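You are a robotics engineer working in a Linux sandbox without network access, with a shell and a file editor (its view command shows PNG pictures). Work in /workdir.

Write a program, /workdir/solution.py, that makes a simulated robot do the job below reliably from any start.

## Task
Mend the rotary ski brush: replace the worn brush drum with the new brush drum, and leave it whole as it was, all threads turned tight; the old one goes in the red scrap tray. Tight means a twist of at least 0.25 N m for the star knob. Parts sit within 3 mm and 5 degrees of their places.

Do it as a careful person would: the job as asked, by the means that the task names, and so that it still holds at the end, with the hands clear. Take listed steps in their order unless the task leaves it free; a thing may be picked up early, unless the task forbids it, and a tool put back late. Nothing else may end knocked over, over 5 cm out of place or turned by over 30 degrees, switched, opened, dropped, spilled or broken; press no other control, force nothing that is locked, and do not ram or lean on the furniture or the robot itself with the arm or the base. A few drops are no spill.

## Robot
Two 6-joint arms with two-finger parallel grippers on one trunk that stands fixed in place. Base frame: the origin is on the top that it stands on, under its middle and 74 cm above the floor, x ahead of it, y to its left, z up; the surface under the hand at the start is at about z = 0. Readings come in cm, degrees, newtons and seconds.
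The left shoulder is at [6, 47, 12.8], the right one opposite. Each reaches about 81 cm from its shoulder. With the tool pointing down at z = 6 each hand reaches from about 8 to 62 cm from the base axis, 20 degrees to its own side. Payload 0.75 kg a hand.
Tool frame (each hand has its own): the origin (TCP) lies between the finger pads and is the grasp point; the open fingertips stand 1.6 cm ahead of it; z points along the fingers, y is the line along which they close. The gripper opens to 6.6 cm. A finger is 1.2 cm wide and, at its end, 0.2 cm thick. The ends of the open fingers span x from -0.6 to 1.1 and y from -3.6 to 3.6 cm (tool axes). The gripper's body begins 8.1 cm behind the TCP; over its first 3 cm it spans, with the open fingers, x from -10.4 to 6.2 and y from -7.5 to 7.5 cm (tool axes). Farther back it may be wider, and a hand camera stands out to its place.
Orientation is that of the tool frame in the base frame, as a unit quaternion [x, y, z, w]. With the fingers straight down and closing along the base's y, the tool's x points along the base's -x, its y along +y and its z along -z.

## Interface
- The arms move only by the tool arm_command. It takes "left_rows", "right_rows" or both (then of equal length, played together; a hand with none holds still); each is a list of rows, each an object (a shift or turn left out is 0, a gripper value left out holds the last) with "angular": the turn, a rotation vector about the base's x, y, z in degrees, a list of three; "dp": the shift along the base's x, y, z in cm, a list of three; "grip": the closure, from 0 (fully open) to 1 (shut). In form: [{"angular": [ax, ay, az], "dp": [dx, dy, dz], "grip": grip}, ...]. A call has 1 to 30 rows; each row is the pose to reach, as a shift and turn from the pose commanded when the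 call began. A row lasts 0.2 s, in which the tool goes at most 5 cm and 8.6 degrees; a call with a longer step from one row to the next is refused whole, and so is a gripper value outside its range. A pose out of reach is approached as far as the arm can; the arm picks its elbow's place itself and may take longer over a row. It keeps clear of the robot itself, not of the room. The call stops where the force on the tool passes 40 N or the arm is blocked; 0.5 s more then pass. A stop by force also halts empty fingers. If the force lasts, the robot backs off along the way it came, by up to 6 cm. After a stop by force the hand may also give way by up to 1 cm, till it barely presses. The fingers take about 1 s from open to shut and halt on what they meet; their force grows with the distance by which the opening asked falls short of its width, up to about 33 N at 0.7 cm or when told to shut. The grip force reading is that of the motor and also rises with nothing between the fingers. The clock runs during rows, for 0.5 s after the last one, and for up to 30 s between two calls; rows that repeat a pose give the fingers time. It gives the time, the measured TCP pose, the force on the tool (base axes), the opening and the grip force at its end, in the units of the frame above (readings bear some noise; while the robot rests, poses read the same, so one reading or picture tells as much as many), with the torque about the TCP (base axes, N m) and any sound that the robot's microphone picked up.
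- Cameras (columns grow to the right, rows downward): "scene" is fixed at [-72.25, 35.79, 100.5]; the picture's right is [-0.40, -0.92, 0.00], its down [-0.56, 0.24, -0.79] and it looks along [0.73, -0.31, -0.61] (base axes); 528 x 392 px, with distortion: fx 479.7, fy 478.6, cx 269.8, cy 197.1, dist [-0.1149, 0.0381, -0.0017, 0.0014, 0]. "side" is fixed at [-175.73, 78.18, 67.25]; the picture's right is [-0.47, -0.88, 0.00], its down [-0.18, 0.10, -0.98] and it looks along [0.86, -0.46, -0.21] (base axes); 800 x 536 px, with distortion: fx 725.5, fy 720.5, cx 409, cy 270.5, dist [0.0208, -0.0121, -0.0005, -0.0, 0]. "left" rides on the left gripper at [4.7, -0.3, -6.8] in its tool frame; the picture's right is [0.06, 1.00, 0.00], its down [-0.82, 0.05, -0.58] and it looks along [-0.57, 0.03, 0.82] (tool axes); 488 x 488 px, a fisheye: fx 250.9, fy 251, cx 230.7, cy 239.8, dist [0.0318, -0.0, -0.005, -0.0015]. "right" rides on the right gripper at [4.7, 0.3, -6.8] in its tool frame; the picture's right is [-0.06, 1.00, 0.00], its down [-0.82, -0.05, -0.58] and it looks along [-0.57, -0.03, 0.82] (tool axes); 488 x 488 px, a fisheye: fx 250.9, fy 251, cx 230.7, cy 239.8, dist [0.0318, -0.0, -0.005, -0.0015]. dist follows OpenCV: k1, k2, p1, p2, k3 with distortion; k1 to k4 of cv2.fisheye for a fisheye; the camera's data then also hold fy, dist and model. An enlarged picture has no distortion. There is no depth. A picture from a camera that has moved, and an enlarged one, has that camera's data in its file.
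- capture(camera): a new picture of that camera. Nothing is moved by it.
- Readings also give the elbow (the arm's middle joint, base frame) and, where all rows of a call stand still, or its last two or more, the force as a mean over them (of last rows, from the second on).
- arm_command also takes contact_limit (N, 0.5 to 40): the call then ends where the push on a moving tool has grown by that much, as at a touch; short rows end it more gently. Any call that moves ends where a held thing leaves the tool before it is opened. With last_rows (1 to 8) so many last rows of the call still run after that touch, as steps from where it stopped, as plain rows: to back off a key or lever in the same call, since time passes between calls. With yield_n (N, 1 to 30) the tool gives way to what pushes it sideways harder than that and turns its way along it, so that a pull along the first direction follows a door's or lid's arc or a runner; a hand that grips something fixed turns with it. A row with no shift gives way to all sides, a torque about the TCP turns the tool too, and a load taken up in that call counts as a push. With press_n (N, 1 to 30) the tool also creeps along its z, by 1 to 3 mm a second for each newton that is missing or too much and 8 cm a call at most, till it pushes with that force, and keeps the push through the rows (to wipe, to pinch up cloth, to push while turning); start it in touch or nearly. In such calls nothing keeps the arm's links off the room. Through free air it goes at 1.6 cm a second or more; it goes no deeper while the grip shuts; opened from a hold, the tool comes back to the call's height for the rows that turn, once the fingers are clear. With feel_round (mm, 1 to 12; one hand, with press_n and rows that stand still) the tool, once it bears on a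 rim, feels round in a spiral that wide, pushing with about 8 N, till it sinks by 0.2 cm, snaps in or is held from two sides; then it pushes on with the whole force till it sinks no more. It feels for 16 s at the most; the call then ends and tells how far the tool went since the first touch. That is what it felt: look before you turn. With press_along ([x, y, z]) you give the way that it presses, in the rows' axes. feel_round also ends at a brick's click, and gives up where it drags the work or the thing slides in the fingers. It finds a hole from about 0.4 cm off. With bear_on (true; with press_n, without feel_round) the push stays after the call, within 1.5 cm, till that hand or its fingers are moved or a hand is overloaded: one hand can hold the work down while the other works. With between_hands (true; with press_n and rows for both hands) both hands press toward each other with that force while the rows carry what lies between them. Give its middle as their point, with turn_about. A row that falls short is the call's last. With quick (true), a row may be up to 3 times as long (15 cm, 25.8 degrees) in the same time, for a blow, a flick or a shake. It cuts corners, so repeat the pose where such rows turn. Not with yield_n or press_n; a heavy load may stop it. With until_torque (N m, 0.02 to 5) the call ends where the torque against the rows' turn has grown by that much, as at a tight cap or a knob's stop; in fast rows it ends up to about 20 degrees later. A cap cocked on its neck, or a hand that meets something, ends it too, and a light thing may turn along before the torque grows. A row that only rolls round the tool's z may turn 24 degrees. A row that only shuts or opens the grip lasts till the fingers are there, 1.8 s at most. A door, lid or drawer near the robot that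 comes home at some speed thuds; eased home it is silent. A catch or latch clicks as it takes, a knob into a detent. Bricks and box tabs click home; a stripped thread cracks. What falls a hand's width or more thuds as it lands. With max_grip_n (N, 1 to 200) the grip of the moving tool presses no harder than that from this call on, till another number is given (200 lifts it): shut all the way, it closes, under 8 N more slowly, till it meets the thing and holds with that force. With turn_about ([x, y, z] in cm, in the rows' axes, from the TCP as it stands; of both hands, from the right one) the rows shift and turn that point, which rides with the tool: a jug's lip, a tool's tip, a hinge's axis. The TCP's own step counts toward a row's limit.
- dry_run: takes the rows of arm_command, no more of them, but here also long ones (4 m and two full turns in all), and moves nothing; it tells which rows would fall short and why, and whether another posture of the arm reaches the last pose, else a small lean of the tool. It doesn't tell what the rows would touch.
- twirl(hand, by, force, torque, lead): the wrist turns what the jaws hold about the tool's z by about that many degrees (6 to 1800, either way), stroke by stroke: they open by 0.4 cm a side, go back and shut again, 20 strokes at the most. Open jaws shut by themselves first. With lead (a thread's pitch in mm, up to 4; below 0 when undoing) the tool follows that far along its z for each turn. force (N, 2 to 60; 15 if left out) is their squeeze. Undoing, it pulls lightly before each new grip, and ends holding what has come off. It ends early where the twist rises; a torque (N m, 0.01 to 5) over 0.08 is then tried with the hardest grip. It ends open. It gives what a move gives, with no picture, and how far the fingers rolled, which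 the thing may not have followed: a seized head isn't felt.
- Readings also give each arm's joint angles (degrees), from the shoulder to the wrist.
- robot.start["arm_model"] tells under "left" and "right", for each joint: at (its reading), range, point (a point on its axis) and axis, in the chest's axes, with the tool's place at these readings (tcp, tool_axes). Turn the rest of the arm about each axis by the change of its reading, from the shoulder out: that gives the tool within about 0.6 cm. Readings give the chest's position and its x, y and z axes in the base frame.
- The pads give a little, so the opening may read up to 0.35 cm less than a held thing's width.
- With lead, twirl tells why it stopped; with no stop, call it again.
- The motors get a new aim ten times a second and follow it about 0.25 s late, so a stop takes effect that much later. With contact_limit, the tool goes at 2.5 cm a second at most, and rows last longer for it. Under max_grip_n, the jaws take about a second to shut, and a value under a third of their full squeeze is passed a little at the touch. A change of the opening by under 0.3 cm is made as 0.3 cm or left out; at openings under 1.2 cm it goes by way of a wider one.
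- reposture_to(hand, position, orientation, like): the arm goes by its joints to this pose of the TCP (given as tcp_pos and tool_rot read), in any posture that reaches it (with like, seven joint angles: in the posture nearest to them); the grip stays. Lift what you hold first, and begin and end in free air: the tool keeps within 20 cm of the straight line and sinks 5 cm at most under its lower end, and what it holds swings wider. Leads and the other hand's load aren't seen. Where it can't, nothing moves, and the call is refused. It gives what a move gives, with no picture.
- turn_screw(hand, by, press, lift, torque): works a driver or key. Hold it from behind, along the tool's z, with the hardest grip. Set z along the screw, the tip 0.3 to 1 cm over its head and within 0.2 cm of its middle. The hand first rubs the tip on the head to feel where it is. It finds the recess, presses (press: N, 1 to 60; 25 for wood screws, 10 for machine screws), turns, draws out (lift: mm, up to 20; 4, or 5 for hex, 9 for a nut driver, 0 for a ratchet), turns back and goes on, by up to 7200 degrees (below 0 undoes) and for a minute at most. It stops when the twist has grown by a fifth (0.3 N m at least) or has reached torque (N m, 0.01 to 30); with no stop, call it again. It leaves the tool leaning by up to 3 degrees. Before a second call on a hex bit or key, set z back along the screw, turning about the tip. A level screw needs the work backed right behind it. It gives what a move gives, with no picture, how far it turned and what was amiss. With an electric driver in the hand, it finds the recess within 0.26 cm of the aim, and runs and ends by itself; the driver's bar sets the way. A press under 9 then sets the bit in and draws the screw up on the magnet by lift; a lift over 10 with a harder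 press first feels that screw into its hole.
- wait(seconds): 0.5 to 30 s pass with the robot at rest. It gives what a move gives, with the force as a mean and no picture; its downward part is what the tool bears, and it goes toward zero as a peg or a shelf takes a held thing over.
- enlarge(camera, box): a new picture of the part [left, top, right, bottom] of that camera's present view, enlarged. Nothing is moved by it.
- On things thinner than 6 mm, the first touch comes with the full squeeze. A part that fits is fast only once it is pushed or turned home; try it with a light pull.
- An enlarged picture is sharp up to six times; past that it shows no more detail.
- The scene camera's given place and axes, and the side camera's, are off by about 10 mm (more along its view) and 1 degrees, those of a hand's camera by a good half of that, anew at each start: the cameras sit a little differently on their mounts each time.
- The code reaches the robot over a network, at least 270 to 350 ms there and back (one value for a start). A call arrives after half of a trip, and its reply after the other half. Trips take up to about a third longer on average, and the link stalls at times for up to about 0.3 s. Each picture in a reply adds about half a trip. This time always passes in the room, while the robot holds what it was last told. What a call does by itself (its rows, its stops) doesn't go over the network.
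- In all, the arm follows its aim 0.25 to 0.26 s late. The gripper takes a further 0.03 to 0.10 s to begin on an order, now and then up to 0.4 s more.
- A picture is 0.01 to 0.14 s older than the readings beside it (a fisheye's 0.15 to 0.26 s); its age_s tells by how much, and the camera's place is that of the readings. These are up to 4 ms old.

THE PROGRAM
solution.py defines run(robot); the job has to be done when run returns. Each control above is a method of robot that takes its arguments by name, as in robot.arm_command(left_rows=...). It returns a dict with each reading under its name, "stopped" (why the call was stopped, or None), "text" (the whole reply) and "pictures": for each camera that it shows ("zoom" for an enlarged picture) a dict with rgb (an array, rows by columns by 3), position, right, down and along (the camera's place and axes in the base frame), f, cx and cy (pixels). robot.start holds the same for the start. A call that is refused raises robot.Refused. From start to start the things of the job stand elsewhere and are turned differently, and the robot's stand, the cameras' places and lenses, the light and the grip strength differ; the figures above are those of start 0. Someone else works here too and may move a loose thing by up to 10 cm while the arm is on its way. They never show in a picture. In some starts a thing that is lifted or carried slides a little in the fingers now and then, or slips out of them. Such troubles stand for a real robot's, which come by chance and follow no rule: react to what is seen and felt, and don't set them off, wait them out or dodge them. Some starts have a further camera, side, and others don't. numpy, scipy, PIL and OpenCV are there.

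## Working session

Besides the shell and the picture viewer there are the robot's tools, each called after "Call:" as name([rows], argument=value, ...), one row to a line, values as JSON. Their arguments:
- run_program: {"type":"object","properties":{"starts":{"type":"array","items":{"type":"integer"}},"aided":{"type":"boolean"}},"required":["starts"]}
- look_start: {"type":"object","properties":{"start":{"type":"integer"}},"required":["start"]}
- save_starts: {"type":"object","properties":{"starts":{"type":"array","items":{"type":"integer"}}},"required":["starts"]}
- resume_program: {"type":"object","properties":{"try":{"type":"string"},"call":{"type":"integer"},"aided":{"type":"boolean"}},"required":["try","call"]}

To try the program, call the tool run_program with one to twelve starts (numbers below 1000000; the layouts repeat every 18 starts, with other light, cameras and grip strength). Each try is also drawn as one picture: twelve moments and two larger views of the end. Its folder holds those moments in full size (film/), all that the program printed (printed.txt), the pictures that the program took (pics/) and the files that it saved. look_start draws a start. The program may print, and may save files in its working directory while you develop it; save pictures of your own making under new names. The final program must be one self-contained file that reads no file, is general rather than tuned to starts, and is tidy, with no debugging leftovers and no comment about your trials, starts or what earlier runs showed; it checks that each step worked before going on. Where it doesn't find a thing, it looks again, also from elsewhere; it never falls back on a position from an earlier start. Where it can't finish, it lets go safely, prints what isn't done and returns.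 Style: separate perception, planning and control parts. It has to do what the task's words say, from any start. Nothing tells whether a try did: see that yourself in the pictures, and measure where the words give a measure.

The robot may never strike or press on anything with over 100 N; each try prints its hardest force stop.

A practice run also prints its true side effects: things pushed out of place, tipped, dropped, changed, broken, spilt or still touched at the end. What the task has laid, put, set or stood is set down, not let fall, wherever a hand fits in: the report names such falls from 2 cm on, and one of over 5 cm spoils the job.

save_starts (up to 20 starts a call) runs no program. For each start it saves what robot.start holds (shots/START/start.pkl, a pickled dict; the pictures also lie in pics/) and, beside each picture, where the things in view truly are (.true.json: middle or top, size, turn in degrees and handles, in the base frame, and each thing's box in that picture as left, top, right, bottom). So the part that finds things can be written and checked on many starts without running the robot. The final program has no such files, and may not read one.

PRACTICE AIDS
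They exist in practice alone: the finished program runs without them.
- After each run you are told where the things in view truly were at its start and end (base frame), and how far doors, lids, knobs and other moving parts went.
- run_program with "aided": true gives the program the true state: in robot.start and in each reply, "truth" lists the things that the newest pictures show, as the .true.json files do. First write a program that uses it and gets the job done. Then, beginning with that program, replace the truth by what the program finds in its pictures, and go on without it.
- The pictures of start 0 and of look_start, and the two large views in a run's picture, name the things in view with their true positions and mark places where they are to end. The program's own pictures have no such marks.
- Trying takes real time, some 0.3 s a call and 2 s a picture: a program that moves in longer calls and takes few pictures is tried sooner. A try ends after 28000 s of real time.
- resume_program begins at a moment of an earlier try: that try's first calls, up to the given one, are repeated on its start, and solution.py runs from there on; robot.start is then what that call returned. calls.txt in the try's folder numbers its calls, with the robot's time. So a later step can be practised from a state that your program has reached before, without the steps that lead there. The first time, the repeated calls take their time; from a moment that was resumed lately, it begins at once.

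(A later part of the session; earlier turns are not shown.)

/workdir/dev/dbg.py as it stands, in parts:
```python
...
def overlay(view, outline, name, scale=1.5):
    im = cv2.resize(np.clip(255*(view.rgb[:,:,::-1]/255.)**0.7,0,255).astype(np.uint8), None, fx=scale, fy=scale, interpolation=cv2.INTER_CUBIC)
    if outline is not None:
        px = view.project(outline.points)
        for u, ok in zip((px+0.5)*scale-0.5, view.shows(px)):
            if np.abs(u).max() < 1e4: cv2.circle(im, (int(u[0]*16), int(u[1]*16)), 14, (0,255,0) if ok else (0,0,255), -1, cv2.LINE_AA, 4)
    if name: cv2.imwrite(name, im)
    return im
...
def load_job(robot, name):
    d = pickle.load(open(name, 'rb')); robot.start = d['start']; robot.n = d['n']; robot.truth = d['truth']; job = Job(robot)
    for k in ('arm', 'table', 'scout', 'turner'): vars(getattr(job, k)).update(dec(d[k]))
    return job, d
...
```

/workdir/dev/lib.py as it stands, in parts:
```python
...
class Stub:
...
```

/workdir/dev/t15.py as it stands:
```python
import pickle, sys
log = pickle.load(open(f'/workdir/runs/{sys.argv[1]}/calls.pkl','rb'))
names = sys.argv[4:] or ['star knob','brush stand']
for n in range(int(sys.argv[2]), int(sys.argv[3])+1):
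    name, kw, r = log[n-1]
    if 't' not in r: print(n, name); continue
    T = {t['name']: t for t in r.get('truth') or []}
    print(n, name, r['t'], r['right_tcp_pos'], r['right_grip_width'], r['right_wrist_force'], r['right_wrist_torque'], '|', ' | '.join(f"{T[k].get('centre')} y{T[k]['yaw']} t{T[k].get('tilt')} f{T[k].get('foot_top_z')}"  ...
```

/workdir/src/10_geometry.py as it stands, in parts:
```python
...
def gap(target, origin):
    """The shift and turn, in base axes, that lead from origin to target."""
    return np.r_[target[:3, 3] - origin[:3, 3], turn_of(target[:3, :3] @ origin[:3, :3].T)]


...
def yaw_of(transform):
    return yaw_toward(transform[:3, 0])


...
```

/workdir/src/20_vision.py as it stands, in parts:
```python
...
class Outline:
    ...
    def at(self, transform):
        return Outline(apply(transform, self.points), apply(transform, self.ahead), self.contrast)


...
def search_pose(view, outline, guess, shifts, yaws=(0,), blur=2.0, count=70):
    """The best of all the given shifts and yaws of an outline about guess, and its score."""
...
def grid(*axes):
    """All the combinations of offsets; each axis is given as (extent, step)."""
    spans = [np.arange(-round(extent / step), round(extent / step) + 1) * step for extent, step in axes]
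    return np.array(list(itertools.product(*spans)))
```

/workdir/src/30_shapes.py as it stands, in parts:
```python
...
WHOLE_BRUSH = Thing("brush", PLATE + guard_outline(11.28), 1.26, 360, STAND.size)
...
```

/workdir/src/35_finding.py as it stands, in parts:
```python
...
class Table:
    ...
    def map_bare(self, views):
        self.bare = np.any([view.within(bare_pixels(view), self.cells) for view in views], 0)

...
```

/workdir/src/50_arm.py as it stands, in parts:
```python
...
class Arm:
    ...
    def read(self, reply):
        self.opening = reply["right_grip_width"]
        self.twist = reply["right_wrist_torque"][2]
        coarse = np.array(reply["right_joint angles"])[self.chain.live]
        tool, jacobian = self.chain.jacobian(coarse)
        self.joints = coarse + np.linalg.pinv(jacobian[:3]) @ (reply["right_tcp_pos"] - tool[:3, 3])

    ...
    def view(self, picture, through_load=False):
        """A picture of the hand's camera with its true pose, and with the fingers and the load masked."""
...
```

```bash
cd /workdir; for r in runs/02[4-9]* runs/030*; do echo $r; grep -E " rises " $r/log.txt | awk '{print $4}' | uniq -c | tr '\n' ' '; echo; done; python3 dev/t15.py 030_start54 160 240 | cut -c1-200
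```

```text
runs/024_start18

runs/024_start20

runs/024_start22

runs/024_start24

runs/024_start25

runs/024_start30

runs/024_start34

runs/024_start35

runs/025_start34

runs/026_start34

runs/027_start36
      5 False       1 True 
runs/027_start39
      5 False       1 True 
runs/027_start41
      4 False       1 True 
runs/028_start36

runs/029_start36
      1 False 
runs/030_start54
     18 False       1 True 
runs/030_start56
      9 False       1 True       1 False 
runs/030_start57
      8 False 
runs/030_start58

runs/030_start61
      3 False       1 True       1 False 
runs/030_start64
      4 False       1 True       1 False 
160 arm_command 399.5 [3.36, -16.01, 15.72] 3.54 [-2.4, -8.3, -6.1] [0.52, -0.01, -0.23] | [3.5, -16.3, 14.3] y-104.0 t0 f[13.1, 15.4] | [3.5, -16.3, 6.6] y-45.0 t0 f[0.0, 13.2]
161 arm_command 400.5 [3.37, -16.01, 15.72] 3.54 [1.2, 2.2, 4.8] [0.11, -0.17, 0.1] | [3.5, -16.3, 14.3] y-104.0 t0 f[13.1, 15.4] | [3.5, -16.3, 6.6] y-45.0 t0 f[0.0, 13.2]
162 arm_command 403.5 [3.67, -16.22, 15.78] 5.45 [3.3, 5.2, 0.2] [-0.01, -0.05, 0.18] | [3.5, -16.3, 14.3] y-104.0 t0 f[13.1, 15.4] | [3.5, -16.3, 6.6] y-45.0 t0 f[0.0, 13.2]
163 arm_command 406.6 [3.38, -15.97, 15.73] 3.54 [-0.5, -7.6, 3.5] [0.04, 0.03, -0.18] | [3.5, -16.2, 14.3] y-44.0 t1 f[13.1, 15.5] | [3.5, -16.3, 6.6] y-45.0 t0 f[0.0, 13.2]
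164 arm_command 407.6 [3.38, -15.97, 15.78] 3.54 [-0.5, -2.6, -3.7] [0.08, -0.06, -0.07] | [3.5, -16.2, 14.3] y-44.0 t1 f[13.2, 15.5] | [3.5, -16.3, 6.6] y-45.0 t0 f[0.0, 13.2]
165 arm_command 408.7 [3.38, -15.97, 15.73] 3.54 [1.7, 3.6, 4.5] [-0.14, 0.07, 0.05] | [3.5, -16.2, 14.3] y-44.0 t1 f[13.1, 15.5] | [3.5, -16.3, 6.6] y-45.0 t0 f[0.0, 13.2]
166 arm_command 411.6 [3.78, -16.12, 15.67] 5.45 [2.8, 4.7, 0.7] [0.01, -0.07, 0.11] | [3.5, -16.2, 14.3] y-44.0 t0 f[13.1, 15.4] | [3.5, -16.3, 6.6] y-45.0 t0 f[0.0, 13.2]
167 arm_command 414.8 [3.33, -15.97, 15.7] 3.54 [-2.1, -7.7, 2.8] [0.04, -0.02, -0.13] | [3.6, -16.2, 14.3] y14.0 t1 f[13.1, 15.5] | [3.5, -16.3, 6.6] y-45.0 t0 f[0.0, 13.2]
168 arm_command 415.9 [3.33, -15.98, 15.72] 3.54 [0.3, 0.6, -4.1] [0.07, -0.09, -0.08] | [3.5, -16.2, 14.3] y15.0 t1 f[13.1, 15.5] | [3.5, -16.3, 6.6] y-45.0 t0 f[0.0, 13.2]
169 arm_command 417.1 [3.29, -15.99, 15.7] 3.54 [1.6, 6.4, 2.9] [-0.05, 0.03, 0.03] | [3.5, -16.2, 14.3] y14.0 t1 f[13.1, 15.5] | [3.5, -16.3, 6.6] y-45.0 t0 f[0.0, 13.2]
170 arm_command 420.0 [3.69, -16.12, 15.72] 5.45 [3.7, 5.3, 0.0] [0.03, -0.07, 0.18] | [3.5, -16.2, 14.3] y14.0 t0 f[13.1, 15.4] | [3.5, -16.3, 6.6] y-45.0 t0 f[0.0, 13.2]
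171 arm_command 423.1 [3.31, -15.97, 15.8] 3.54 [-1.7, -6.3, 2.7] [0.0, 0.04, -0.11] | [3.5, -16.2, 14.3] y74.0 t1 f[13.1, 15.5] | [3.5, -16.3, 6.6] y-45.0 t0 f[0.0, 13.2]
172 arm_command 424.1 [3.32, -15.97, 15.9] 3.54 [-1.4, -3.4, -3.3] [0.05, -0.06, -0.07] | [3.5, -16.2, 14.4] y74.0 t1 f[13.2, 15.6] | [3.5, -16.3, 6.6] y-45.0 t0 f[0.0, 13.2]
173 arm_command 425.2 [3.32, -16.04, 15.8] 3.54 [0.6, 1.7, 3.8] [-0.18, -0.01, 0.05] | [3.5, -16.3, 14.3] y75.0 t1 f[13.1, 15.5] | [3.5, -16.3, 6.6] y-45.0 t0 f[0.0, 13.2]
174 arm_command 428.2 [3.75, -16.19, 15.84] 5.36 [3.6, 4.3, 0.4] [0.04, -0.04, 0.08] | [3.5, -16.3, 14.3] y75.0 t0 f[13.1, 15.4] | [3.5, -16.3, 6.6] y-45.0 t0 f[0.0, 13.2]
175 arm_command 431.3 [3.34, -15.98, 15.83] 3.54 [-0.2, -7.1, 5.9] [0.06, 0.06, -0.15] | [3.5, -16.2, 14.3] y135.0 t1 f[13.1, 15.5] | [3.5, -16.3, 6.6] y-45.0 t0 f[0.0, 13.2]
176 arm_command 432.3 [3.35, -15.97, 15.92] 3.54 [0.1, -4.0, -4.1] [0.2, 0.03, -0.05] | [3.5, -16.2, 14.4] y136.0 t1 f[13.2, 15.5] | [3.5, -16.3, 6.6] y-45.0 t0 f[0.0, 13.2]
177 arm_command 433.4 [3.34, -15.97, 15.87] 3.54 [2.8, 3.4, 5.2] [-0.01, 0.0, 0.1] | [3.5, -16.2, 14.3] y136.0 t1 f[13.1, 15.5] | [3.5, -16.3, 6.6] y-45.0 t0 f[0.0, 13.2]
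178 arm_command 436.4 [3.66, -16.1, 15.74] 5.45 [3.0, 5.1, 0.9] [0.04, -0.06, 0.12] | [3.5, -16.2, 14.3] y135.0 t0 f[13.1, 15.4] | [3.5, -16.3, 6.6] y-45.0 t0 f[0.0, 13.2]
179 arm_command 439.5 [3.32, -15.99, 15.69] 3.54 [-1.2, -7.7, 2.7] [0.02, 0.04, -0.14] | [3.6, -16.2, 14.3] y-164.0 t0 f[13.1, 15.4] | [3.5, -16.3, 6.6] y-45.0 t0 f[0.0, 13.2]
180 arm_command 440.5 [3.32, -16.02, 15.78] 3.54 [-1.1, -1.1, -4.2] [0.14, 0.03, -0.06] | [3.6, -16.2, 14.4] y-164.0 t1 f[13.2, 15.5] | [3.5, -16.3, 6.6] y-45.0 t0 f[0.0, 13.2]
181 arm_command 441.6 [3.31, -16.0, 15.7] 3.54 [2.2, 5.4, 2.8] [-0.11, -0.05, 0.01] | [3.5, -16.2, 14.3] y-164.0 t0 f[13.1, 15.4] | [3.5, -16.3, 6.6] y-45.0 t0 f[0.0, 13.2]
182 arm_command 444.6 [3.71, -16.19, 15.77] 5.45 [3.2, 5.3, 0.4] [0.03, -0.02, 0.1] | [3.5, -16.2, 14.3] y-164.0 t0 f[13.1, 15.4] | [3.5, -16.3, 6.6] y-45.0 t0 f[0.0, 13.2]
183 arm_command 447.7 [3.45, -15.96, 15.71] 3.54 [-0.6, -6.1, 2.4] [-0.02, 0.05, -0.13] | [3.5, -16.2, 14.3] y-104.0 t1 f[13.1, 15.5] | [3.5, -16.3, 6.6] y-45.0 t0 f[0.0, 13.2]
184 arm_command 448.8 [3.42, -15.99, 15.76] 3.54 [0.1, -2.2, -3.6] [0.02, 0.02, -0.06] | [3.5, -16.2, 14.3] y-104.0 t1 f[13.1, 15.5] | [3.5, -16.3, 6.6] y-45.0 t0 f[0.0, 13.2]
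185 arm_command 449.8 [3.42, -15.98, 15.72] 3.54 [2.5, 2.1, 4.4] [-0.12, -0.04, 0.05] | [3.5, -16.2, 14.3] y-104.0 t1 f[13.1, 15.5] | [3.5, -16.3, 6.6] y-45.0 t0 f[0.0, 13.2]
186 arm_command 452.7 [3.82, -16.2, 15.72] 5.45 [2.5, 4.3, 0.7] [0.0, -0.11, 0.14] | [3.5, -16.2, 14.3] y-104.0 t0 f[13.1, 15.4] | [3.5, -16.3, 6.6] y-45.0 t0 f[0.0, 13.2]
187 enlarge
188 arm_command 454.7 [3.71, -16.14, 15.67] 5.45 [3.5, 4.0, 0.1] [0.02, 0.05, 0.1] | [3.5, -16.2, 14.3] y-104.0 t0 f[13.1, 15.4] | [3.5, -16.3, 6.6] y-45.0 t0 f[0.0, 13.2]
189 arm_command 457.8 [3.37, -15.97, 15.59] 3.54 [-1.2, -6.4, 0.9] [0.02, 0.01, -0.15] | [3.5, -16.2, 14.3] y-43.0 t1 f[13.1, 15.5] | [3.5, -16.3, 6.6] y-45.0 t0 f[0.0, 13.2]
190 arm_command 458.8 [3.37, -15.96, 15.73] 3.54 [1.7, -5.0, -3.2] [0.0, 0.06, -0.09] | [3.5, -16.2, 14.4] y-43.0 t1 f[13.2, 15.6] | [3.5, -16.3, 6.6] y-45.0 t0 f[0.0, 13.2]
191 arm_command 459.9 [3.36, -16.0, 15.6] 3.54 [2.2, 0.2, 4.8] [-0.13, -0.08, 0.0] | [3.5, -16.2, 14.3] y-43.0 t1 f[13.1, 15.5] | [3.5, -16.3, 6.6] y-45.0 t0 f[0.0, 13.2]
192 arm_command 462.7 [3.58, -16.13, 15.72] 5.45 [2.4, 5.0, 1.1] [0.01, -0.07, 0.13] | [3.5, -16.2, 14.3] y-43.0 t0 f[13.1, 15.4] | [3.5, -16.3, 6.6] y-45.0 t0 f[0.0, 13.2]
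193 arm_command 465.8 [3.23, -16.03, 15.67] 3.54 [-2.6, -7.8, 0.0] [-0.01, 0.03, -0.13] | [3.5, -16.2, 14.3] y19.0 t1 f[13.1, 15.5] | [3.5, -16.3, 6.6] y-45.0 t0 f[0.0, 13.2]
194 arm_command 466.9 [3.24, -16.03, 15.78] 3.54 [-1.1, -2.5, -2.9] [-0.07, 0.02, 0.04] | [3.6, -16.2, 14.4] y19.0 t1 f[13.2, 15.6] | [3.5, -16.3, 6.6] y-45.0 t0 f[0.0, 13.2]
195 arm_command 467.9 [3.24, -16.05, 15.7] 3.54 [1.1, 2.7, 3.6] [-0.18, 0.02, 0.07] | [3.5, -16.2, 14.3] y19.0 t1 f[13.1, 15.5] | [3.5, -16.3, 6.6] y-45.0 t0 f[0.0, 13.2]
196 arm_command 471.1 [3.73, -16.11, 15.78] 5.36 [3.3, 4.5, 0.6] [-0.01, -0.11, 0.15] | [3.5, -16.2, 14.3] y19.0 t0 f[13.1, 15.4] | [3.5, -16.3, 6.6] y-45.0 t0 f[0.0, 13.2]
197 arm_command 473.9 [3.28, -16.03, 15.77] 3.56 [-0.5, -7.9, 3.5] [0.02, 0.07, -0.15] | [3.5, -16.2, 14.3] y78.0 t1 f[13.1, 15.5] | [3.5, -16.3, 6.6] y-45.0 t0 f[0.0, 13.2]
198 arm_command 474.9 [3.29, -16.03, 15.78] 3.56 [-1.3, -1.7, -3.4] [0.04, 0.01, -0.13] | [3.5, -16.2, 14.3] y79.0 t1 f[13.1, 15.5] | [3.5, -16.3, 6.6] y-45.0 t0 f[0.0, 13.2]
199 arm_command 476.0 [3.27, -16.04, 15.77] 3.56 [1.8, 3.5, 3.4] [-0.17, -0.04, 0.02] | [3.5, -16.2, 14.3] y79.0 t1 f[13.1, 15.5] | [3.5, -16.3, 6.6] y-45.0 t0 f[0.0, 13.2]
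200 arm_command 479.0 [3.7, -16.18, 15.69] 5.36 [2.6, 4.5, 0.3] [0.0, -0.08, 0.14] | [3.5, -16.2, 14.3] y78.0 t0 f[13.1, 15.4] | [3.5, -16.3, 6.6] y-45.0 t0 f[0.0, 13.2]
201 arm_command 482.1 [3.38, -15.98, 15.74] 3.54 [0.5, -7.2, 3.2] [-0.02, 0.05, -0.14] | [3.5, -16.2, 14.3] y137.0 t1 f[13.1, 15.5] | [3.5, -16.3, 6.6] y-45.0 t0 f[0.0, 13.2]
202 arm_command 483.1 [3.37, -15.99, 15.8] 3.54 [-0.4, -7.3, -2.8] [0.1, -0.16, 0.05] | [3.5, -16.2, 14.4] y138.0 t1 f[13.2, 15.6] | [3.5, -16.3, 6.6] y-45.0 t0 f[0.0, 13.2]
203 arm_command 484.2 [3.36, -16.02, 15.75] 3.54 [3.1, 1.7, 6.1] [-0.03, -0.04, 0.01] | [3.5, -16.2, 14.3] y138.0 t1 f[13.1, 15.5] | [3.5, -16.3, 6.6] y-45.0 t0 f[0.0, 13.2]
204 arm_command 487.2 [3.55, -16.19, 15.77] 5.36 [2.7, 5.2, 0.5] [-0.05, -0.02, 0.09] | [3.5, -16.2, 14.3] y138.0 t0 f[13.1, 15.4] | [3.5, -16.3, 6.6] y-45.0 t0 f[0.0, 13.2]
205 arm_command 490.4 [3.28, -16.03, 15.74] 3.56 [-1.6, -8.3, 3.7] [0.04, -0.01, -0.2] | [3.5, -16.2, 14.3] y-161.0 t1 f[13.1, 15.5] | [3.5, -16.3, 6.6] y-45.0 t0 f[0.0, 13.2]
206 arm_command 491.5 [3.3, -16.03, 15.91] 3.56 [-1.1, -4.1, -4.6] [0.09, -0.05, -0.01] | [3.5, -16.2, 14.5] y-161.0 t1 f[13.3, 15.7] | [3.5, -16.3, 6.6] y-45.0 t0 f[0.0, 13.2]
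207 arm_command 492.5 [3.3, -16.0, 15.76] 3.59 [2.0, 2.6, 4.1] [-0.18, 0.04, 0.07] | [3.5, -16.2, 14.3] y-162.0 t1 f[13.1, 15.5] | [3.5, -16.2, 6.6] y-45.0 t0 f[0.0, 13.2]
208 arm_command 495.5 [3.67, -16.12, 15.8] 5.36 [2.3, 4.7, 0.5] [0.02, -0.06, 0.13] | [3.5, -16.2, 14.3] y-162.0 t0 f[13.1, 15.4] | [3.5, -16.2, 6.6] y-45.0 t0 f[0.0, 13.2]
209 arm_command 498.6 [3.37, -16.0, 15.81] 3.54 [-1.2, -9.0, 4.7] [0.05, -0.07, -0.14] | [3.6, -16.2, 14.3] y-103.0 t1 f[13.1, 15.5] | [3.5, -16.2, 6.6] y-45.0 t0 f[0.0, 13.2]
210 arm_command 499.6 [3.35, -16.0, 15.86] 3.54 [0.9, -2.2, -4.3] [0.15, 0.0, 0.01] | [3.5, -16.2, 14.3] y-102.0 t1 f[13.1, 15.5] | [3.5, -16.2, 6.6] y-45.0 t0 f[0.0, 13.2]
211 arm_command 500.7 [3.33, -16.02, 15.81] 3.54 [3.5, 5.8, 2.9] [-0.14, 0.02, 0.03] | [3.5, -16.2, 14.3] y-102.0 t1 f[13.1, 15.5] | [3.5, -16.2, 6.6] y-45.0 t0 f[0.0, 13.2]
212 arm_command 503.7 [3.7, -16.2, 15.7] 5.36 [3.7, 4.2, -0.4] [-0.01, -0.01, 0.1] | [3.5, -16.2, 14.3] y-103.0 t0 f[13.1, 15.4] | [3.5, -16.2, 6.6] y-45.0 t0 f[0.0, 13.2]
213 arm_command 506.6 [3.46, -15.95, 15.67] 3.54 [0.3, -6.9, 2.5] [0.02, 0.03, -0.11] | [3.5, -16.2, 14.3] y-43.0 t0 f[13.1, 15.5] | [3.5, -16.2, 6.6] y-45.0 t0 f[0.0, 13.2]
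214 arm_command 507.6 [3.45, -15.95, 15.68] 3.54 [0.8, -2.7, -3.0] [0.18, -0.01, -0.02] | [3.5, -16.2, 14.3] y-43.0 t1 f[13.1, 15.5] | [3.5, -16.2, 6.6] y-45.0 t0 f[0.0, 13.2]
215 arm_command 508.8 [3.43, -15.96, 15.68] 3.54 [5.3, 4.6, 4.6] [-0.1, -0.04, 0.06] | [3.5, -16.2, 14.3] y-43.0 t1 f[13.1, 15.5] | [3.5, -16.2, 6.6] y-45.0 t0 f[0.0, 13.2]
216 arm_command 511.6 [3.69, -16.12, 15.74] 5.36 [3.5, 4.4, 0.2] [0.02, -0.11, 0.13] | [3.5, -16.2, 14.3] y-43.0 t0 f[13.1, 15.4] | [3.5, -16.2, 6.6] y-45.0 t0 f[0.0, 13.2]
217 arm_command 514.7 [3.35, -15.99, 15.72] 3.54 [-1.5, -7.2, 3.2] [0.04, 0.03, -0.13] | [3.5, -16.2, 14.3] y17.0 t1 f[13.1, 15.5] | [3.5, -16.2, 6.6] y-45.0 t0 f[0.0, 13.2]
218 arm_command 515.8 [3.37, -15.98, 15.81] 3.54 [-1.2, -3.5, -4.3] [0.08, -0.1, -0.05] | [3.5, -16.2, 14.4] y17.0 t1 f[13.2, 15.6] | [3.5, -16.2, 6.6] y-45.0 t0 f[0.0, 13.2]
219 arm_command 516.8 [3.32, -15.99, 15.72] 3.54 [2.6, 4.5, 4.7] [-0.24, 0.01, 0.04] | [3.5, -16.2, 14.3] y17.0 t1 f[13.1, 15.5] | [3.5, -16.2, 6.6] y-45.0 t0 f[0.0, 13.2]
220 arm_command 519.9 [3.76, -16.12, 15.73] 5.45 [3.1, 4.7, 0.0] [0.0, -0.09, 0.13] | [3.5, -16.2, 14.3] y17.0 t0 f[13.1, 15.4] | [3.5, -16.2, 6.6] y-45.0 t0 f[0.0, 13.2]
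221 enlarge
222 arm_command 521.9 [3.62, -16.17, 15.72] 5.45 [3.4, 2.5, -2.0] [0.03, 0.02, 0.02] | [3.5, -16.2, 14.3] y17.0 t0 f[13.1, 15.4] | [3.5, -16.2, 6.6] y-45.0 t0 f[0.0, 13.2]
223 arm_command 523.7 [3.62, -16.34, 19.95] 6.6 [-0.2, -0.8, -4.2] [0.11, -0.02, 0.0] | [3.5, -16.2, 14.3] y17.0 t0 f[13.1, 15.4] | [3.5, -16.2, 6.6] y-45.0 t0 f[0.0, 13.2]
224 arm_command 524.8 [3.62, -16.32, 20.0] 6.6 [1.4, -0.8, -3.8] [0.11, 0.01, -0.01] | [3.5, -16.2, 14.3] y17.0 t0 f[13.1, 15.4] | [3.5, -16.2, 6.6] y-45.0 t0 f[0.0, 13.2]
225 dry_run
226 arm_command 527.5 [3.15, -16.42, 30.87] 6.6 [-3.0, -4.4, -3.4] [0.02, 0.09, -0.14] | [3.5, -16.2, 14.3] y17.0 t0 f[13.1, 15.4] | [3.5, -16.2, 6.6] y-45.0 t0 f[0.0, 13.2]
227 enlarge
228 dry_run
229 arm_command 529.8 [3.31, -16.44, 31.08] 6.6 [-3.0, -3.8, -4.7] [-0.03, -0.1, -0.13] | [3.5, -16.2, 14.3] y17.0 t0 f[13.1, 15.4] | [3.5, -16.2, 6.6] y-45.0 t0 f[0.0, 13.2]
230 enlarge
231 enlarge
232 arm_command 534.8 [3.67, -16.15, 18.87] 6.6 [0.6, -0.1, 3.1] [-0.06, 0.05, -0.02] | [3.5, -16.2, 14.3] y17.0 t0 f[13.1, 15.4] | [3.5, -16.2, 6.6] y-45.0 t0 f[0.0, 13.2]
233 arm_command 536.4 [3.69, -16.07, 15.77] 5.41 [0.3, 0.3, 4.0] [-0.11, 0.04, 0.0] | [3.5, -16.2, 14.3] y17.0 t0 f[13.1, 15.4] | [3.5, -16.2, 6.6] y-45.0 t0 f[0.0, 13.2]
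234 arm_command 539.3 [3.31, -15.95, 15.71] 3.54 [-2.7, -8.5, 2.6] [0.02, 0.0, -0.13] | [3.6, -16.2, 14.3] y74.0 t1 f[13.1, 15.5] | [3.5, -16.2, 6.6] y-45.0 t0 f[0.0, 13.2]
235 arm_command 540.4 [3.35, -15.99, 15.88] 3.54 [-1.4, -3.1, -4.3] [0.14, 0.03, -0.06] | [3.6, -16.2, 14.4] y75.0 t1 f[13.3, 15.6] | [3.5, -16.2, 6.6] y-45.0 t0 f[0.0, 13.2]
236 arm_command 541.4 [3.39, -15.81, 16.41] 3.54 [-0.5, 0.1, -5.4] [0.11, -0.02, -0.02] | [3.7, -16.0, 15.0] y75.0 t1 f[13.8, 16.2] | [3.5, -16.2, 6.6] y-45.0 t0 f[0.0, 13.2]
237 arm_command 542.5 [3.45, -15.89, 17.91] 3.54 [0.0, 0.2, -5.2] [0.13, -0.08, 0.01] | [3.7, -16.1, 16.5] y75.0 t1 f[15.3, 17.7] | [3.5, -16.2, 6.6] y-45.0 t0 f[0.0, 13.2]
238 dry_run
239 arm_command 551.4 [38.02, -41.38, 5.58] 3.54 [0.8, -0.2, 2.2] [0.0, 0.15, 0.01] | [37.3, -41.3, 4.5] y-17.0 t1 f[3.3, 5.7] | [3.5, -16.2, 6.6] y-45.0 t0 f[0.0, 13.2]
240 enlargegrep: runs/024_start18/log.txt: No such file or directory
grep: runs/024_start20/log.txt: No such file or directory
grep: runs/024_start22/log.txt: No such file or directory
grep: runs/024_start24/log.txt: No such file or directory
grep: runs/024_start25/log.txt: No such file or directory
grep: runs/024_start30/log.txt: No such file or directory
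grep: runs/024_start34/log.txt: No such file or directory
grep: runs/024_start35/log.txt: No such file or directory
grep: runs/025_start34/log.txt: No such file or directory
grep: runs/026_start34/log.txt: No such file or directory
```

```bash
cd /workdir; sed -n '1,74p' runs/030_start54/log.txt | cut -c1-210; sed -n '418,430p' runs/030_start54/log.txt | cut -c1-210; echo; sed -n '1,12p' runs/030_start58/log.txt | cut -c1-210; cat dev/t7.py
```

```text
[0 0] get_bearings 
    [1 5.3] follow    p[ 38.06 -39.98  31.76] az-90 err[ 0.06  0.02 -0.24] w6.6 F[0.1, 1.3, 3.5] Tz0.08 
    [3 8.1] follow    p[ 33.05 -22.04  31.99] az-70 err[ 0.05 -0.04 -0.01] w6.6 F[-6.2, -3.1, -4.1] Tz0.17 
    [5 11.1] follow    p[ 15.05 -22.14  30.08] az-30 err[ 0.05 -0.14  0.08] w6.6 F[4.2, 3.1, 3.1] Tz-0.17 
   find brush (array([ 43.97, -19.71]), -180) | brush [3.5, -16.3, 6.6] y-45.0 t0 f0.0 2.3s
   find new drum (array([10.73,  2.88]), 15) | new drum [12.2, 0.0, 3.5] y-148.0 t0 f0.0 1.3s
   find scrap tray (array([ 30.88, -25.09]), -3) | scrap tray [31.1, -26.8, 1.5] y177.0 t0 f0.0 2.3s
 [6 11.1] calibrate 
    [7 21.1] follow    p[ 43.91 -19.66  23.77] az-104 err[-0.06  0.05 -0.23] w6.6 F[-6.9, -3.5, -3.3] Tz0.13 
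   sight#0 brush q0.31 [ 49.76 -18.31  -2.76] y175.8 t2.1 d [ 5.8   1.4  -2.76] | brush [3.5, -16.3, 6.6] y-45.0 t0 f0.0 (stale) 0.7s NONE
    [10 33.7] follow    p[ 38.39 -21.7   20.92] az-162 err[ 0.1  -0.03 -0.08] w6.6 F[4.9, 4.4, 1.9] Tz-0.13 
   sight#1 brush q0.26 [ 43.79 -25.37  -2.2 ] y176.8 t5.5 d [-0.18 -5.65 -2.2 ] | brush [3.5, -16.3, 6.6] y-45.0 t0 f0.0 0.6s NONE
    [13 47.2] follow    p[ 43.83 -19.56  18.03] az-136 err[-0.14  0.15  0.03] w6.6 F[-0.3, 1.2, 3.2] Tz-0.04 
   sight#2 brush q0.30 [ 43.91 -25.07  -1.6 ] y175.6 t5.2 d [-0.06 -5.36 -1.6 ] | brush [3.5, -16.3, 6.6] y-45.0 t0 f0.0 0.5s NONE
    [15 50.4] follow    p[ 38.85 -30.49  21.83] az-115 err[-0.05  0.1  -0.17] w6.6 F[6.2, 2.1, 2.0] Tz-0.12 
   sight#3 brush q0.34 [ 45.39 -23.08   0.99] y176.7 t2.9 d [ 1.43 -3.36  0.99] | brush [3.5, -16.3, 6.6] y-45.0 t0 f0.0 0.6s NONE
    [17 53.6] follow    p[ 42.48 -25.63  18.98] az-105 err[ 0.07 -0.12 -0.02] w6.6 F[-6.5, -4.3, -2.3] Tz0.04 
   sight#4 brush q0.28 [ 48.76 -18.34  -1.62] y174.1 t5.3 d [ 4.79  1.37 -1.62] | brush [3.5, -16.3, 6.6] y-45.0 t0 f0.0 0.4s NONE
    [19 57.2] follow    p[ 43.89 -19.76  18.87] az-105 err[-0.08 -0.05 -0.13] w6.6 F[1.0, 0.2, 3.2] Tz0.05 
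   sight#5 brush q0.30 [ 49.81 -18.98  -1.53] y177.8 t3.4 d [ 5.84  0.74 -1.53] | brush [3.5, -16.3, 6.6] y-45.0 t0 f0.0 0.5s NONE
    [21 60.5] follow    p[ 44.16 -19.96  17.95] az-77 err[ 0.19 -0.25 -0.05] w6.6 F[1.3, -0.3, 3.4] Tz0.01 
   sight#6 brush q0.32 [ 49.97 -17.97  -3.18] y173.1 t5.2 d [ 6.    1.75 -3.18] | brush [3.5, -16.3, 6.6] y-45.0 t0 f0.0 0.6s NONE
    [23 63.9] follow    p[ 44.13 -19.87  17.94] az-105 err[ 0.16 -0.16 -0.06] w6.6 F[1.9, 0.1, 2.6] Tz-0.04 
   sight#7 brush q0.38 [ 49.2  -18.57  -2.51] y178.9 t3.2 d [ 5.24  1.15 -2.51] | brush [3.5, -16.3, 6.6] y-45.0 t0 f0.0 0.5s NONE
!!!! MISHAP 24 63.9 the stand is not to be seen p[ 44.13 -19.87  17.94] az-105 err[ 0.16 -0.16 -0.06] w6.6 F[1.9, 0.1, 2.6] Tz-0.04
[24 63.9] recover 
    [25 66.1] follow  7 1  p[ 44.14 -19.78  18.79] az-105 err[ 0.01  0.09 -0.21] w6.6 F[0.2, 0.0, -3.6] Tz0.01 
    [26 67.2] grip 7  p[ 44.13 -19.76  18.87] az-105 err[-0.    0.11 -0.13] w6.6 F[0.3, 0.1, -4.7] Tz-0.01 
 [26 67.2] inspect stand
    [28 70.5] follow  7  p[ 43.91 -19.65  30.14] az-60 err[-0.06  0.06  0.14] w6.6 F[-11.0, -2.9, -5.3] Tz-0.13 
   sight#8 stand q0.22 [ 45.4  -20.79  -0.  ] y178.3 t0.0 d [ 1.43 -1.08 -0.  ] | stand [3.5, -16.3, 6.6] y-45.0 t0 f0.0 (stale) 0.2s NONE
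 [29 70.5] search stand
    [31 72.8] follow    p[ 44.17 -19.65  27.5 ] az-60 err[ 0.2   0.06 -0.5 ] w6.6 F[11.7, 5.4, 4.0] Tz0.02 
   find brush (array([  3.24, -15.43]), 137) | brush [3.5, -16.3, 6.6] y-45.0 t0 f0.0 (stale) 0.6s
   sight#9 stand q0.57 [  2.83 -15.94  -0.09] y137.2 t0.0 d [-0.42 -0.51 -0.09] | stand [3.5, -16.3, 6.6] y-45.0 t0 f0.0 (stale) 0.2s NONE
   find brush (array([ 12.09, -17.24]), 17) | brush [3.5, -16.3, 6.6] y-45.0 t0 f0.0 (stale) 0.8s
   sight#10 stand q0.15 [ 11.11 -16.2   -0.03] y7.8 t0.0 d [-0.98  1.05 -0.03] | stand [3.5, -16.3, 6.6] y-45.0 t0 f0.0 (stale) 0.2s NONE
    [35 78.8] follow    p[ 37.8  -40.01  32.02] az-90 err[-0.2  -0.01  0.02] w6.6 F[6.9, -0.8, 4.1] Tz0.11 
   find brush (array([  9.83, -20.15]), -36) | brush [3.5, -16.3, 6.6] y-45.0 t0 f0.0 (stale) 0.7s
   sight#11 stand q0.19 [  9.8  -20.62  -0.02] y-44.9 t0.0 d [-0.03 -0.47 -0.02] | stand [3.5, -16.3, 6.6] y-45.0 t0 f0.0 (stale) 0.2s NONE
   find brush (array([  4.14, -14.95]), -44) | brush [3.5, -16.3, 6.6] y-45.0 t0 f0.0 (stale) 0.7s
   sight#12 stand q0.68 [  3.71 -15.16  -0.38] y-44.2 t0.0 d [-0.43 -0.21 -0.38] | stand [3.5, -16.3, 6.6] y-45.0 t0 f0.0 (stale) 0.2s 
    [40 86.2] follow  7  p[  3.79 -15.22  30.16] az-20 err[ 0.08 -0.06  0.16] w6.6 F[3.6, 5.2, 3.1] Tz-0.02 
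   sight#13 stand q0.65 [  1.6  -15.05  -0.19] y134.8 t0.0 d [-2.11  0.11  0.19] | stand [3.5, -16.3, 6.6] y-45.0 t0 f0.0 0.2s 
    [43 89.4] follow  7  p[  1.6  -15.15  30.29] az-0 err[ 0.   -0.1   0.29] w6.6 F[1.3, 3.5, 3.3] Tz-0.03 
   sight#14 stand q0.67 [  1.74 -15.47   0.05] y135.5 t0.0 d [ 0.14 -0.41  0.24] | stand [3.5, -16.3, 6.6] y-45.0 t0 f0.0 0.2s 
[44 89.4] get_bearings 
    [45 93.7] follow    p[21.98 -7.98 32.  ] az-40 err[-0.02  0.02  0.  ] w6.6 F[1.3, 2.1, 3.3] Tz0.09 
    [47 97.7] follow    p[ 48.23 -21.78  31.42] az-110 err[ 0.23  0.22 -0.58] w6.6 F[10.0, 4.5, 4.1] Tz-0.03 
    [49 101.5] follow    p[ 42.03 -51.96  32.  ] az-110 err[ 0.03  0.04 -0.  ] w6.6 F[7.0, -3.7, 2.8] Tz-0.16 
    [51 104.8] follow    p[ 23.85 -36.08  32.13] az-60 err[-0.15 -0.08  0.13] w6.6 F[5.0, 0.2, 4.0] Tz-0.13 
   find brush (array([  2.14, -14.44]), -44) | brush [3.5, -16.3, 6.6] y-45.0 t0 f0.0 5.4s
   find new drum (array([10.57,  1.19]), 14) | new drum [12.2, 0.0, 3.5] y-148.0 t0 f0.0 3.3s
   find scrap tray (array([ 30.88, -25.09]), -3) | scrap tray [31.1, -26.8, 1.5] y177.0 t0 f0.0 6.0s
 [52 104.8] calibrate 
    [53 123.8] follow    p[  2.06 -14.57  23.91] az-15 err[-0.08 -0.13 -0.09] w6.6 F[1.1, -0.9, 1.7] Tz0.09 
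   sight#15 brush q0.95 [  2.2  -15.43   0.91] y-45.4 t3.7 d [ 0.05 -0.99  0.91] | brush [3.5, -16.3, 6.6] y-45.0 t0 f0.0 0.7s 
    [55 128.1] follow    p[  5.87 -24.5   22.15] az-71 err[ 0.08 -0.03  0.27] w6.6 F[2.0, 2.0, 3.4] Tz0.15 
   sight#16 brush q0.76 [  2.23 -15.87   1.02] y-44.9 t3.2 d [-0.63  0.09  0.14] | brush [3.5, -16.3, 6.6] y-45.0 t0 f0.0 0.6s 
    [57 131.5] follow    p[  2.73 -16.32  18.83] az-46 err[-0.03  0.06 -0.17] w6.6 F[-0.1, -6.1, -2.1] Tz0.02 
   sight#17 brush q0.88 [  2.81 -15.66   0.89] y-46.0 t3.1 d [ 0.05  0.71 -0.11] | brush [3.5, -16.3, 6.6] y-45.0 t0 f0.0 0.6s 
    [59 134.7] follow    p[ 14.21 -21.19  22.8 ] az-25 err[-0.    0.02 -0.08] w6.6 F[-4.2, -2.4, -2.4] Tz-0.15 
   sight#18 brush q0.71 [  2.97 -14.79   1.56] y-45.5 t3.5 d [-0.37  1.34  0.69] | brush [3.5, -16.3, 6.6] y-45.0 t0 f0.0 0.6s 
    [61 137.8] follow    p[  9.24 -17.01  20.56] az-15 err[0.14 0.06 0.02] w6.6 F[-1.1, -6.1, -2.8] Tz0.06 
   sight#19 brush q0.85 [  2.18 -15.62   1.06] y-45.2 t3.7 d [-1.13 -0.11 -0.48] | brush [3.5, -16.3, 6.6] y-45.0 t0 f0.0 0.6s 
    [63 141.4] follow    p[  2.82 -16.15  20.  ] az-15 err[-0.05 -0.03 -0.03] w6.6 F[0.0, 0.9, 2.0] Tz-0.06 
   sight#20 brush q0.89 [  2.87 -15.09   1.08] y-46.6 t3.7 d [-0.    1.04  0.05] | brush [3.5, -16.3, 6.6] y-45.0 t0 f0.0 0.7s 
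    [65 144.9] follow    p[  3.46 -15.74  18.97] az14 err[ 0.07  0.02 -0.08] w6.6 F[-1.5, -6.1, -1.7] Tz-0.15 
   sight#21 brush q0.95 [  2.25 -15.4    0.91] y-46.0 t4.0 d [-1.14  0.37 -0.14] | brush [3.5, -16.3, 6.6] y-45.0 t0 f0.0 0.7s 
    [67 148.3] follow    p[  2.89 -16.02  18.89] az-15 err[-0.1  -0.06  0.02] w6.6 F[2.5, 6.1, 0.6] Tz0.13 
   sight#22 brush q0.89 [  2.51 -15.46   0.95] y-46.0 t3.6 d [-0.48  0.5   0.08] | brush [3.5, -16.3, 6.6] y-45.0 t0 f0.0 0.6s 
   find new drum (array([13.  , -0.56]), 25) | new drum [12.2, 0.0, 3.5] y-148.0 t0 f0.0 3.2s
   find scrap tray (array([ 31.27, -27.48]), -4) | scrap tray [31.1, -26.8, 1.5] y177.0 t0 f0.0 5.2s
==== step 1 at call 68
    [315 666.5] grip 0  p[  4.08 -16.67   8.22] az-20 err[ 0.02 -0.01 -0.08] w5.24 F[1.8, 0.8, 5.0] Tz0.15 
    [316 667.5] follow   1  p[  4.13 -16.69   9.55] az-20 err[ 0.07 -0.03 -0.25] w5.24 F[-0.8, -0.7, -4.7] Tz-0.04 | worn drum [3.6, -16.2, 7.6] y-45.0 t0 f4.1 
    [317 669.4] follow   1  p[  4.14 -16.68  20.7 ] az-20 err[ 0.08 -0.02 -0.17] w5.24 F[-0.3, -0.4, -5.4] Tz-0.03 | worn drum [3.5, -16.3, 18.8] y-45.0 t0 f15.3 
    [319 673.7] follow    p[ 34.18 -43.22  20.67] az-80 err[0.13 0.02 0.17] w5.24 F[0.7, 0.1, 2.7] Tz-0.07 | worn drum [34.1, -42.4, 19.0] y-105.0 t1 f15.5 
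   sight#47 scrap tray q0.99 [ 31.16 -27.74  -0.48] y-4.2 t0.0 d [-0.1  -0.26 -0.47] | scrap tray [31.1, -26.8, 1.5] y177.0 t0 f0.0 0.1s NONE
 [320 673.7] search scrap tray
    [322 676.8] follow    p[ 36.18 -36.13  27.88] az-60 err[-0.09  0.01 -0.12] w5.24 F[-7.5, 0.0, -5.9] Tz0.0 | worn drum [35.9, -35.2, 26.2] y-85.0 t1 f22.7 
   find scrap tray (array([74.09, -8.63]), 133) | scrap tray [31.1, -26.8, 1.5] y177.0 t0 f0.0 0.5s
   sight#48 scrap tray q0.64 [75.76 -7.13  0.01] y133.1 t0.0 d [1.67 1.5  0.01] | scrap tray [31.1, -26.8, 1.5] y177.0 t0 f0.0 0.1s 
!!!! MISHAP 324 676.8 the hand has no room to reach into the tray p[ 36.18 -36.13  27.88] az-60 err[-0.09  0.01 -0.12] w5.24 F[-7.5, 0.0, -5.9] Tz0.0 | worn drum [35.9, -35.2, 26.3] y-85.0 t0 f22.7
[324 676.8] recover 
 [325 676.8] set_down 
    [326 683.9] follow    p[ 15.26 -29.98   8.58] az-24 err[0.24 0.04 0.16] w5.24 F[5.3, 2.4, -1.4] Tz-0.07 | worn drum [15.1, -29.4, 6.7] y-49.0 t0 f3.2 

[0 0] get_bearings 
    [1 5.3] follow    p[ 38.01 -39.94  31.7 ] az-90 err[ 0.01  0.06 -0.3 ] w6.6 F[-0.5, 0.1, 1.8] Tz0.08 
    [3 8.0] follow    p[ 32.88 -22.    31.8 ] az-70 err[-0.12 -0.   -0.2 ] w6.6 F[-5.0, -2.0, -4.5] Tz0.13 
    [5 10.9] follow    p[ 15.06 -22.15  29.98] az-30 err[ 0.06 -0.15 -0.02] w6.6 F[3.3, 2.8, 3.5] Tz-0.08 
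   find brush (array([  0.18, -17.03]), -43) | brush [3.5, -16.3, 6.6] y-45.0 t0 f0.0 2.1s
   find new drum (array([ 16.42, -21.51]), 35) | new drum [17.5, -20.1, 3.5] y9.0 t0 f0.0 1.2s
   find scrap tray (array([ 49.91, -27.36]), 61) | scrap tray [52.3, -27.9, 1.5] y60.0 t0 f0.0 (stale) 2.4s
 [6 10.9] calibrate 
!!!! MISHAP 6 10.9 the hand has no room to turn the knob p[ 15.06 -22.15  29.98] az-30 err[ 0.06 -0.15 -0.02] w6.6 F[3.3, 2.8, 3.5] Tz-0.08
[6 10.9] recover 
    [7 18.7] follow  7 1  p[ 14.98 -22.2   29.93] az-30 err[-0.08 -0.05 -0.05] w6.6 F[3.4, 2.8, 2.1] Tz-0.12 
    [8 19.7] grip 7  p[ 14.97 -22.2   29.93] az-30 err[-0.09 -0.05 -0.05] w6.6 F[0.4, 1.1, 1.0] Tz-0.15 
exec(open('/workdir/dev/lib.py').read())
maps = []
for s in (18,20,22,24,25,30,34,35):
    job, views, _ = load_run(f'runs/024_start{s}', s); arm, tb, pl, sc = job.arm, job.table, job.planner, job.scout
    sc.pictures = [v.picture for v in views[:4]]; sc.read_survey(STAND, NEW_DRUM, TRAY)
    m = np.zeros(MAP_SIZE+(3,), np.uint8); m[tb.bare] = (0,120,0); m[tb.clutter < 0] += np.array((0,0,200), np.uint8)
    for b in tb.blocks(): m[np.abs(block_distance(tb.cells - 5*UP, *b)) < 0.6] = 255
    m[(tb.cells[...,0] % 10 == 0) & (tb.cells[...,1] % 10 == 0)] = (255,255,0)
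    maps.append(cv2.resize(m[::-1,::-1], (480,380), interpolation=cv2.INTER_NEAREST))
    if s == 18: top = np.hstack([cv2.resize(np.where(bare_pixels(v)[...,None], v.rgb[:,:,::-1]*.6+[0,70,0], v.rgb[:,:,::-1]).astype(np.uint8), (480,480)) for v in views[:4]])
cv2.imwrite('tmp/m.png', np.vstack([top, np.hstack(maps[:4]), np.hstack(maps[4:])]))
```

```bash
cd /workdir; cat > dev/t16.py <<'E'
exec(open('/workdir/dev/lib.py').read())
r = Stub(); r.n=0
job, d = load_job(r, sys.argv[1]); arm, tb, sc = job.arm, job.table, job.scout
print(arm.joint_offsets, gap(arm.flange, np.eye(4)))
arm.joint_offsets[:] = 0; arm.flange = np.eye(4); arm.opening = 6.6; tb.places.clear()
views = [arm.view(p) for p in sc.pictures[:4]]; tb.map_bare(views)
thing = WHOLE_BRUSH; step = 1.0; yaws = np.arange(0, 360, 10); near = grid((1.5, 0.25), (1.5, 0.25), (0, 1)); ims = []
for first in views:
    spots = tb.spots(first, thing, step, ()); im = None
    if len(spots):
        guess, s0 = search_pose(first, thing.outline, np.eye(4), spots, yaws, blur=3 * step, count=28)
        checks = [search_pose(view, thing.outline, guess, near, (-5, 0, 5), blur=1.2) for view in views]
        print(len(spots), guess[:2,3], yaw_of(guess), s0, [round(s,2) for _, s in checks], np.linalg.norm(spots[:,:2]-[3.5,-16.3],axis=1).min())
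        im = overlay(first, thing.outline.at(guess), None, 1.2)
    else: im = overlay(first, None, None, 1.2); print('no spots')
    ims.append(im)
cv2.imwrite('tmp/m.png', np.vstack([np.hstack(ims[:2]), np.hstack(ims[2:])]))
E
python3 dev/t16.py runs/030_start54/state1.pkl
```

```text
[ 0.    0.59  0.09 -3.21  0.04  1.23] [ 0.07 -0.06  0.01 -0.04 -0.17  0.07]
586 [ 43.5 -20. ] -170.0 0.6042655944824219 [0.52, 0.15, 0.21, 0.4] 3.269556544854363
1110 [  9.5 -20. ] -30.00000000000003 0.5920820565059267 [0.02, 0.51, 0.36, 0.15] 0.3000000000000007
860 [  8.5 -19. ] -19.999999999999993 0.5261437225341797 [0.05, 0.46, 0.34, 0.1] 0.3000000000000007
617 [ 42.5 -19. ] 119.99999999999999 0.5504361704776162 [0.44, 0.13, 0.07, 0.43] 0.3000000000000007
```

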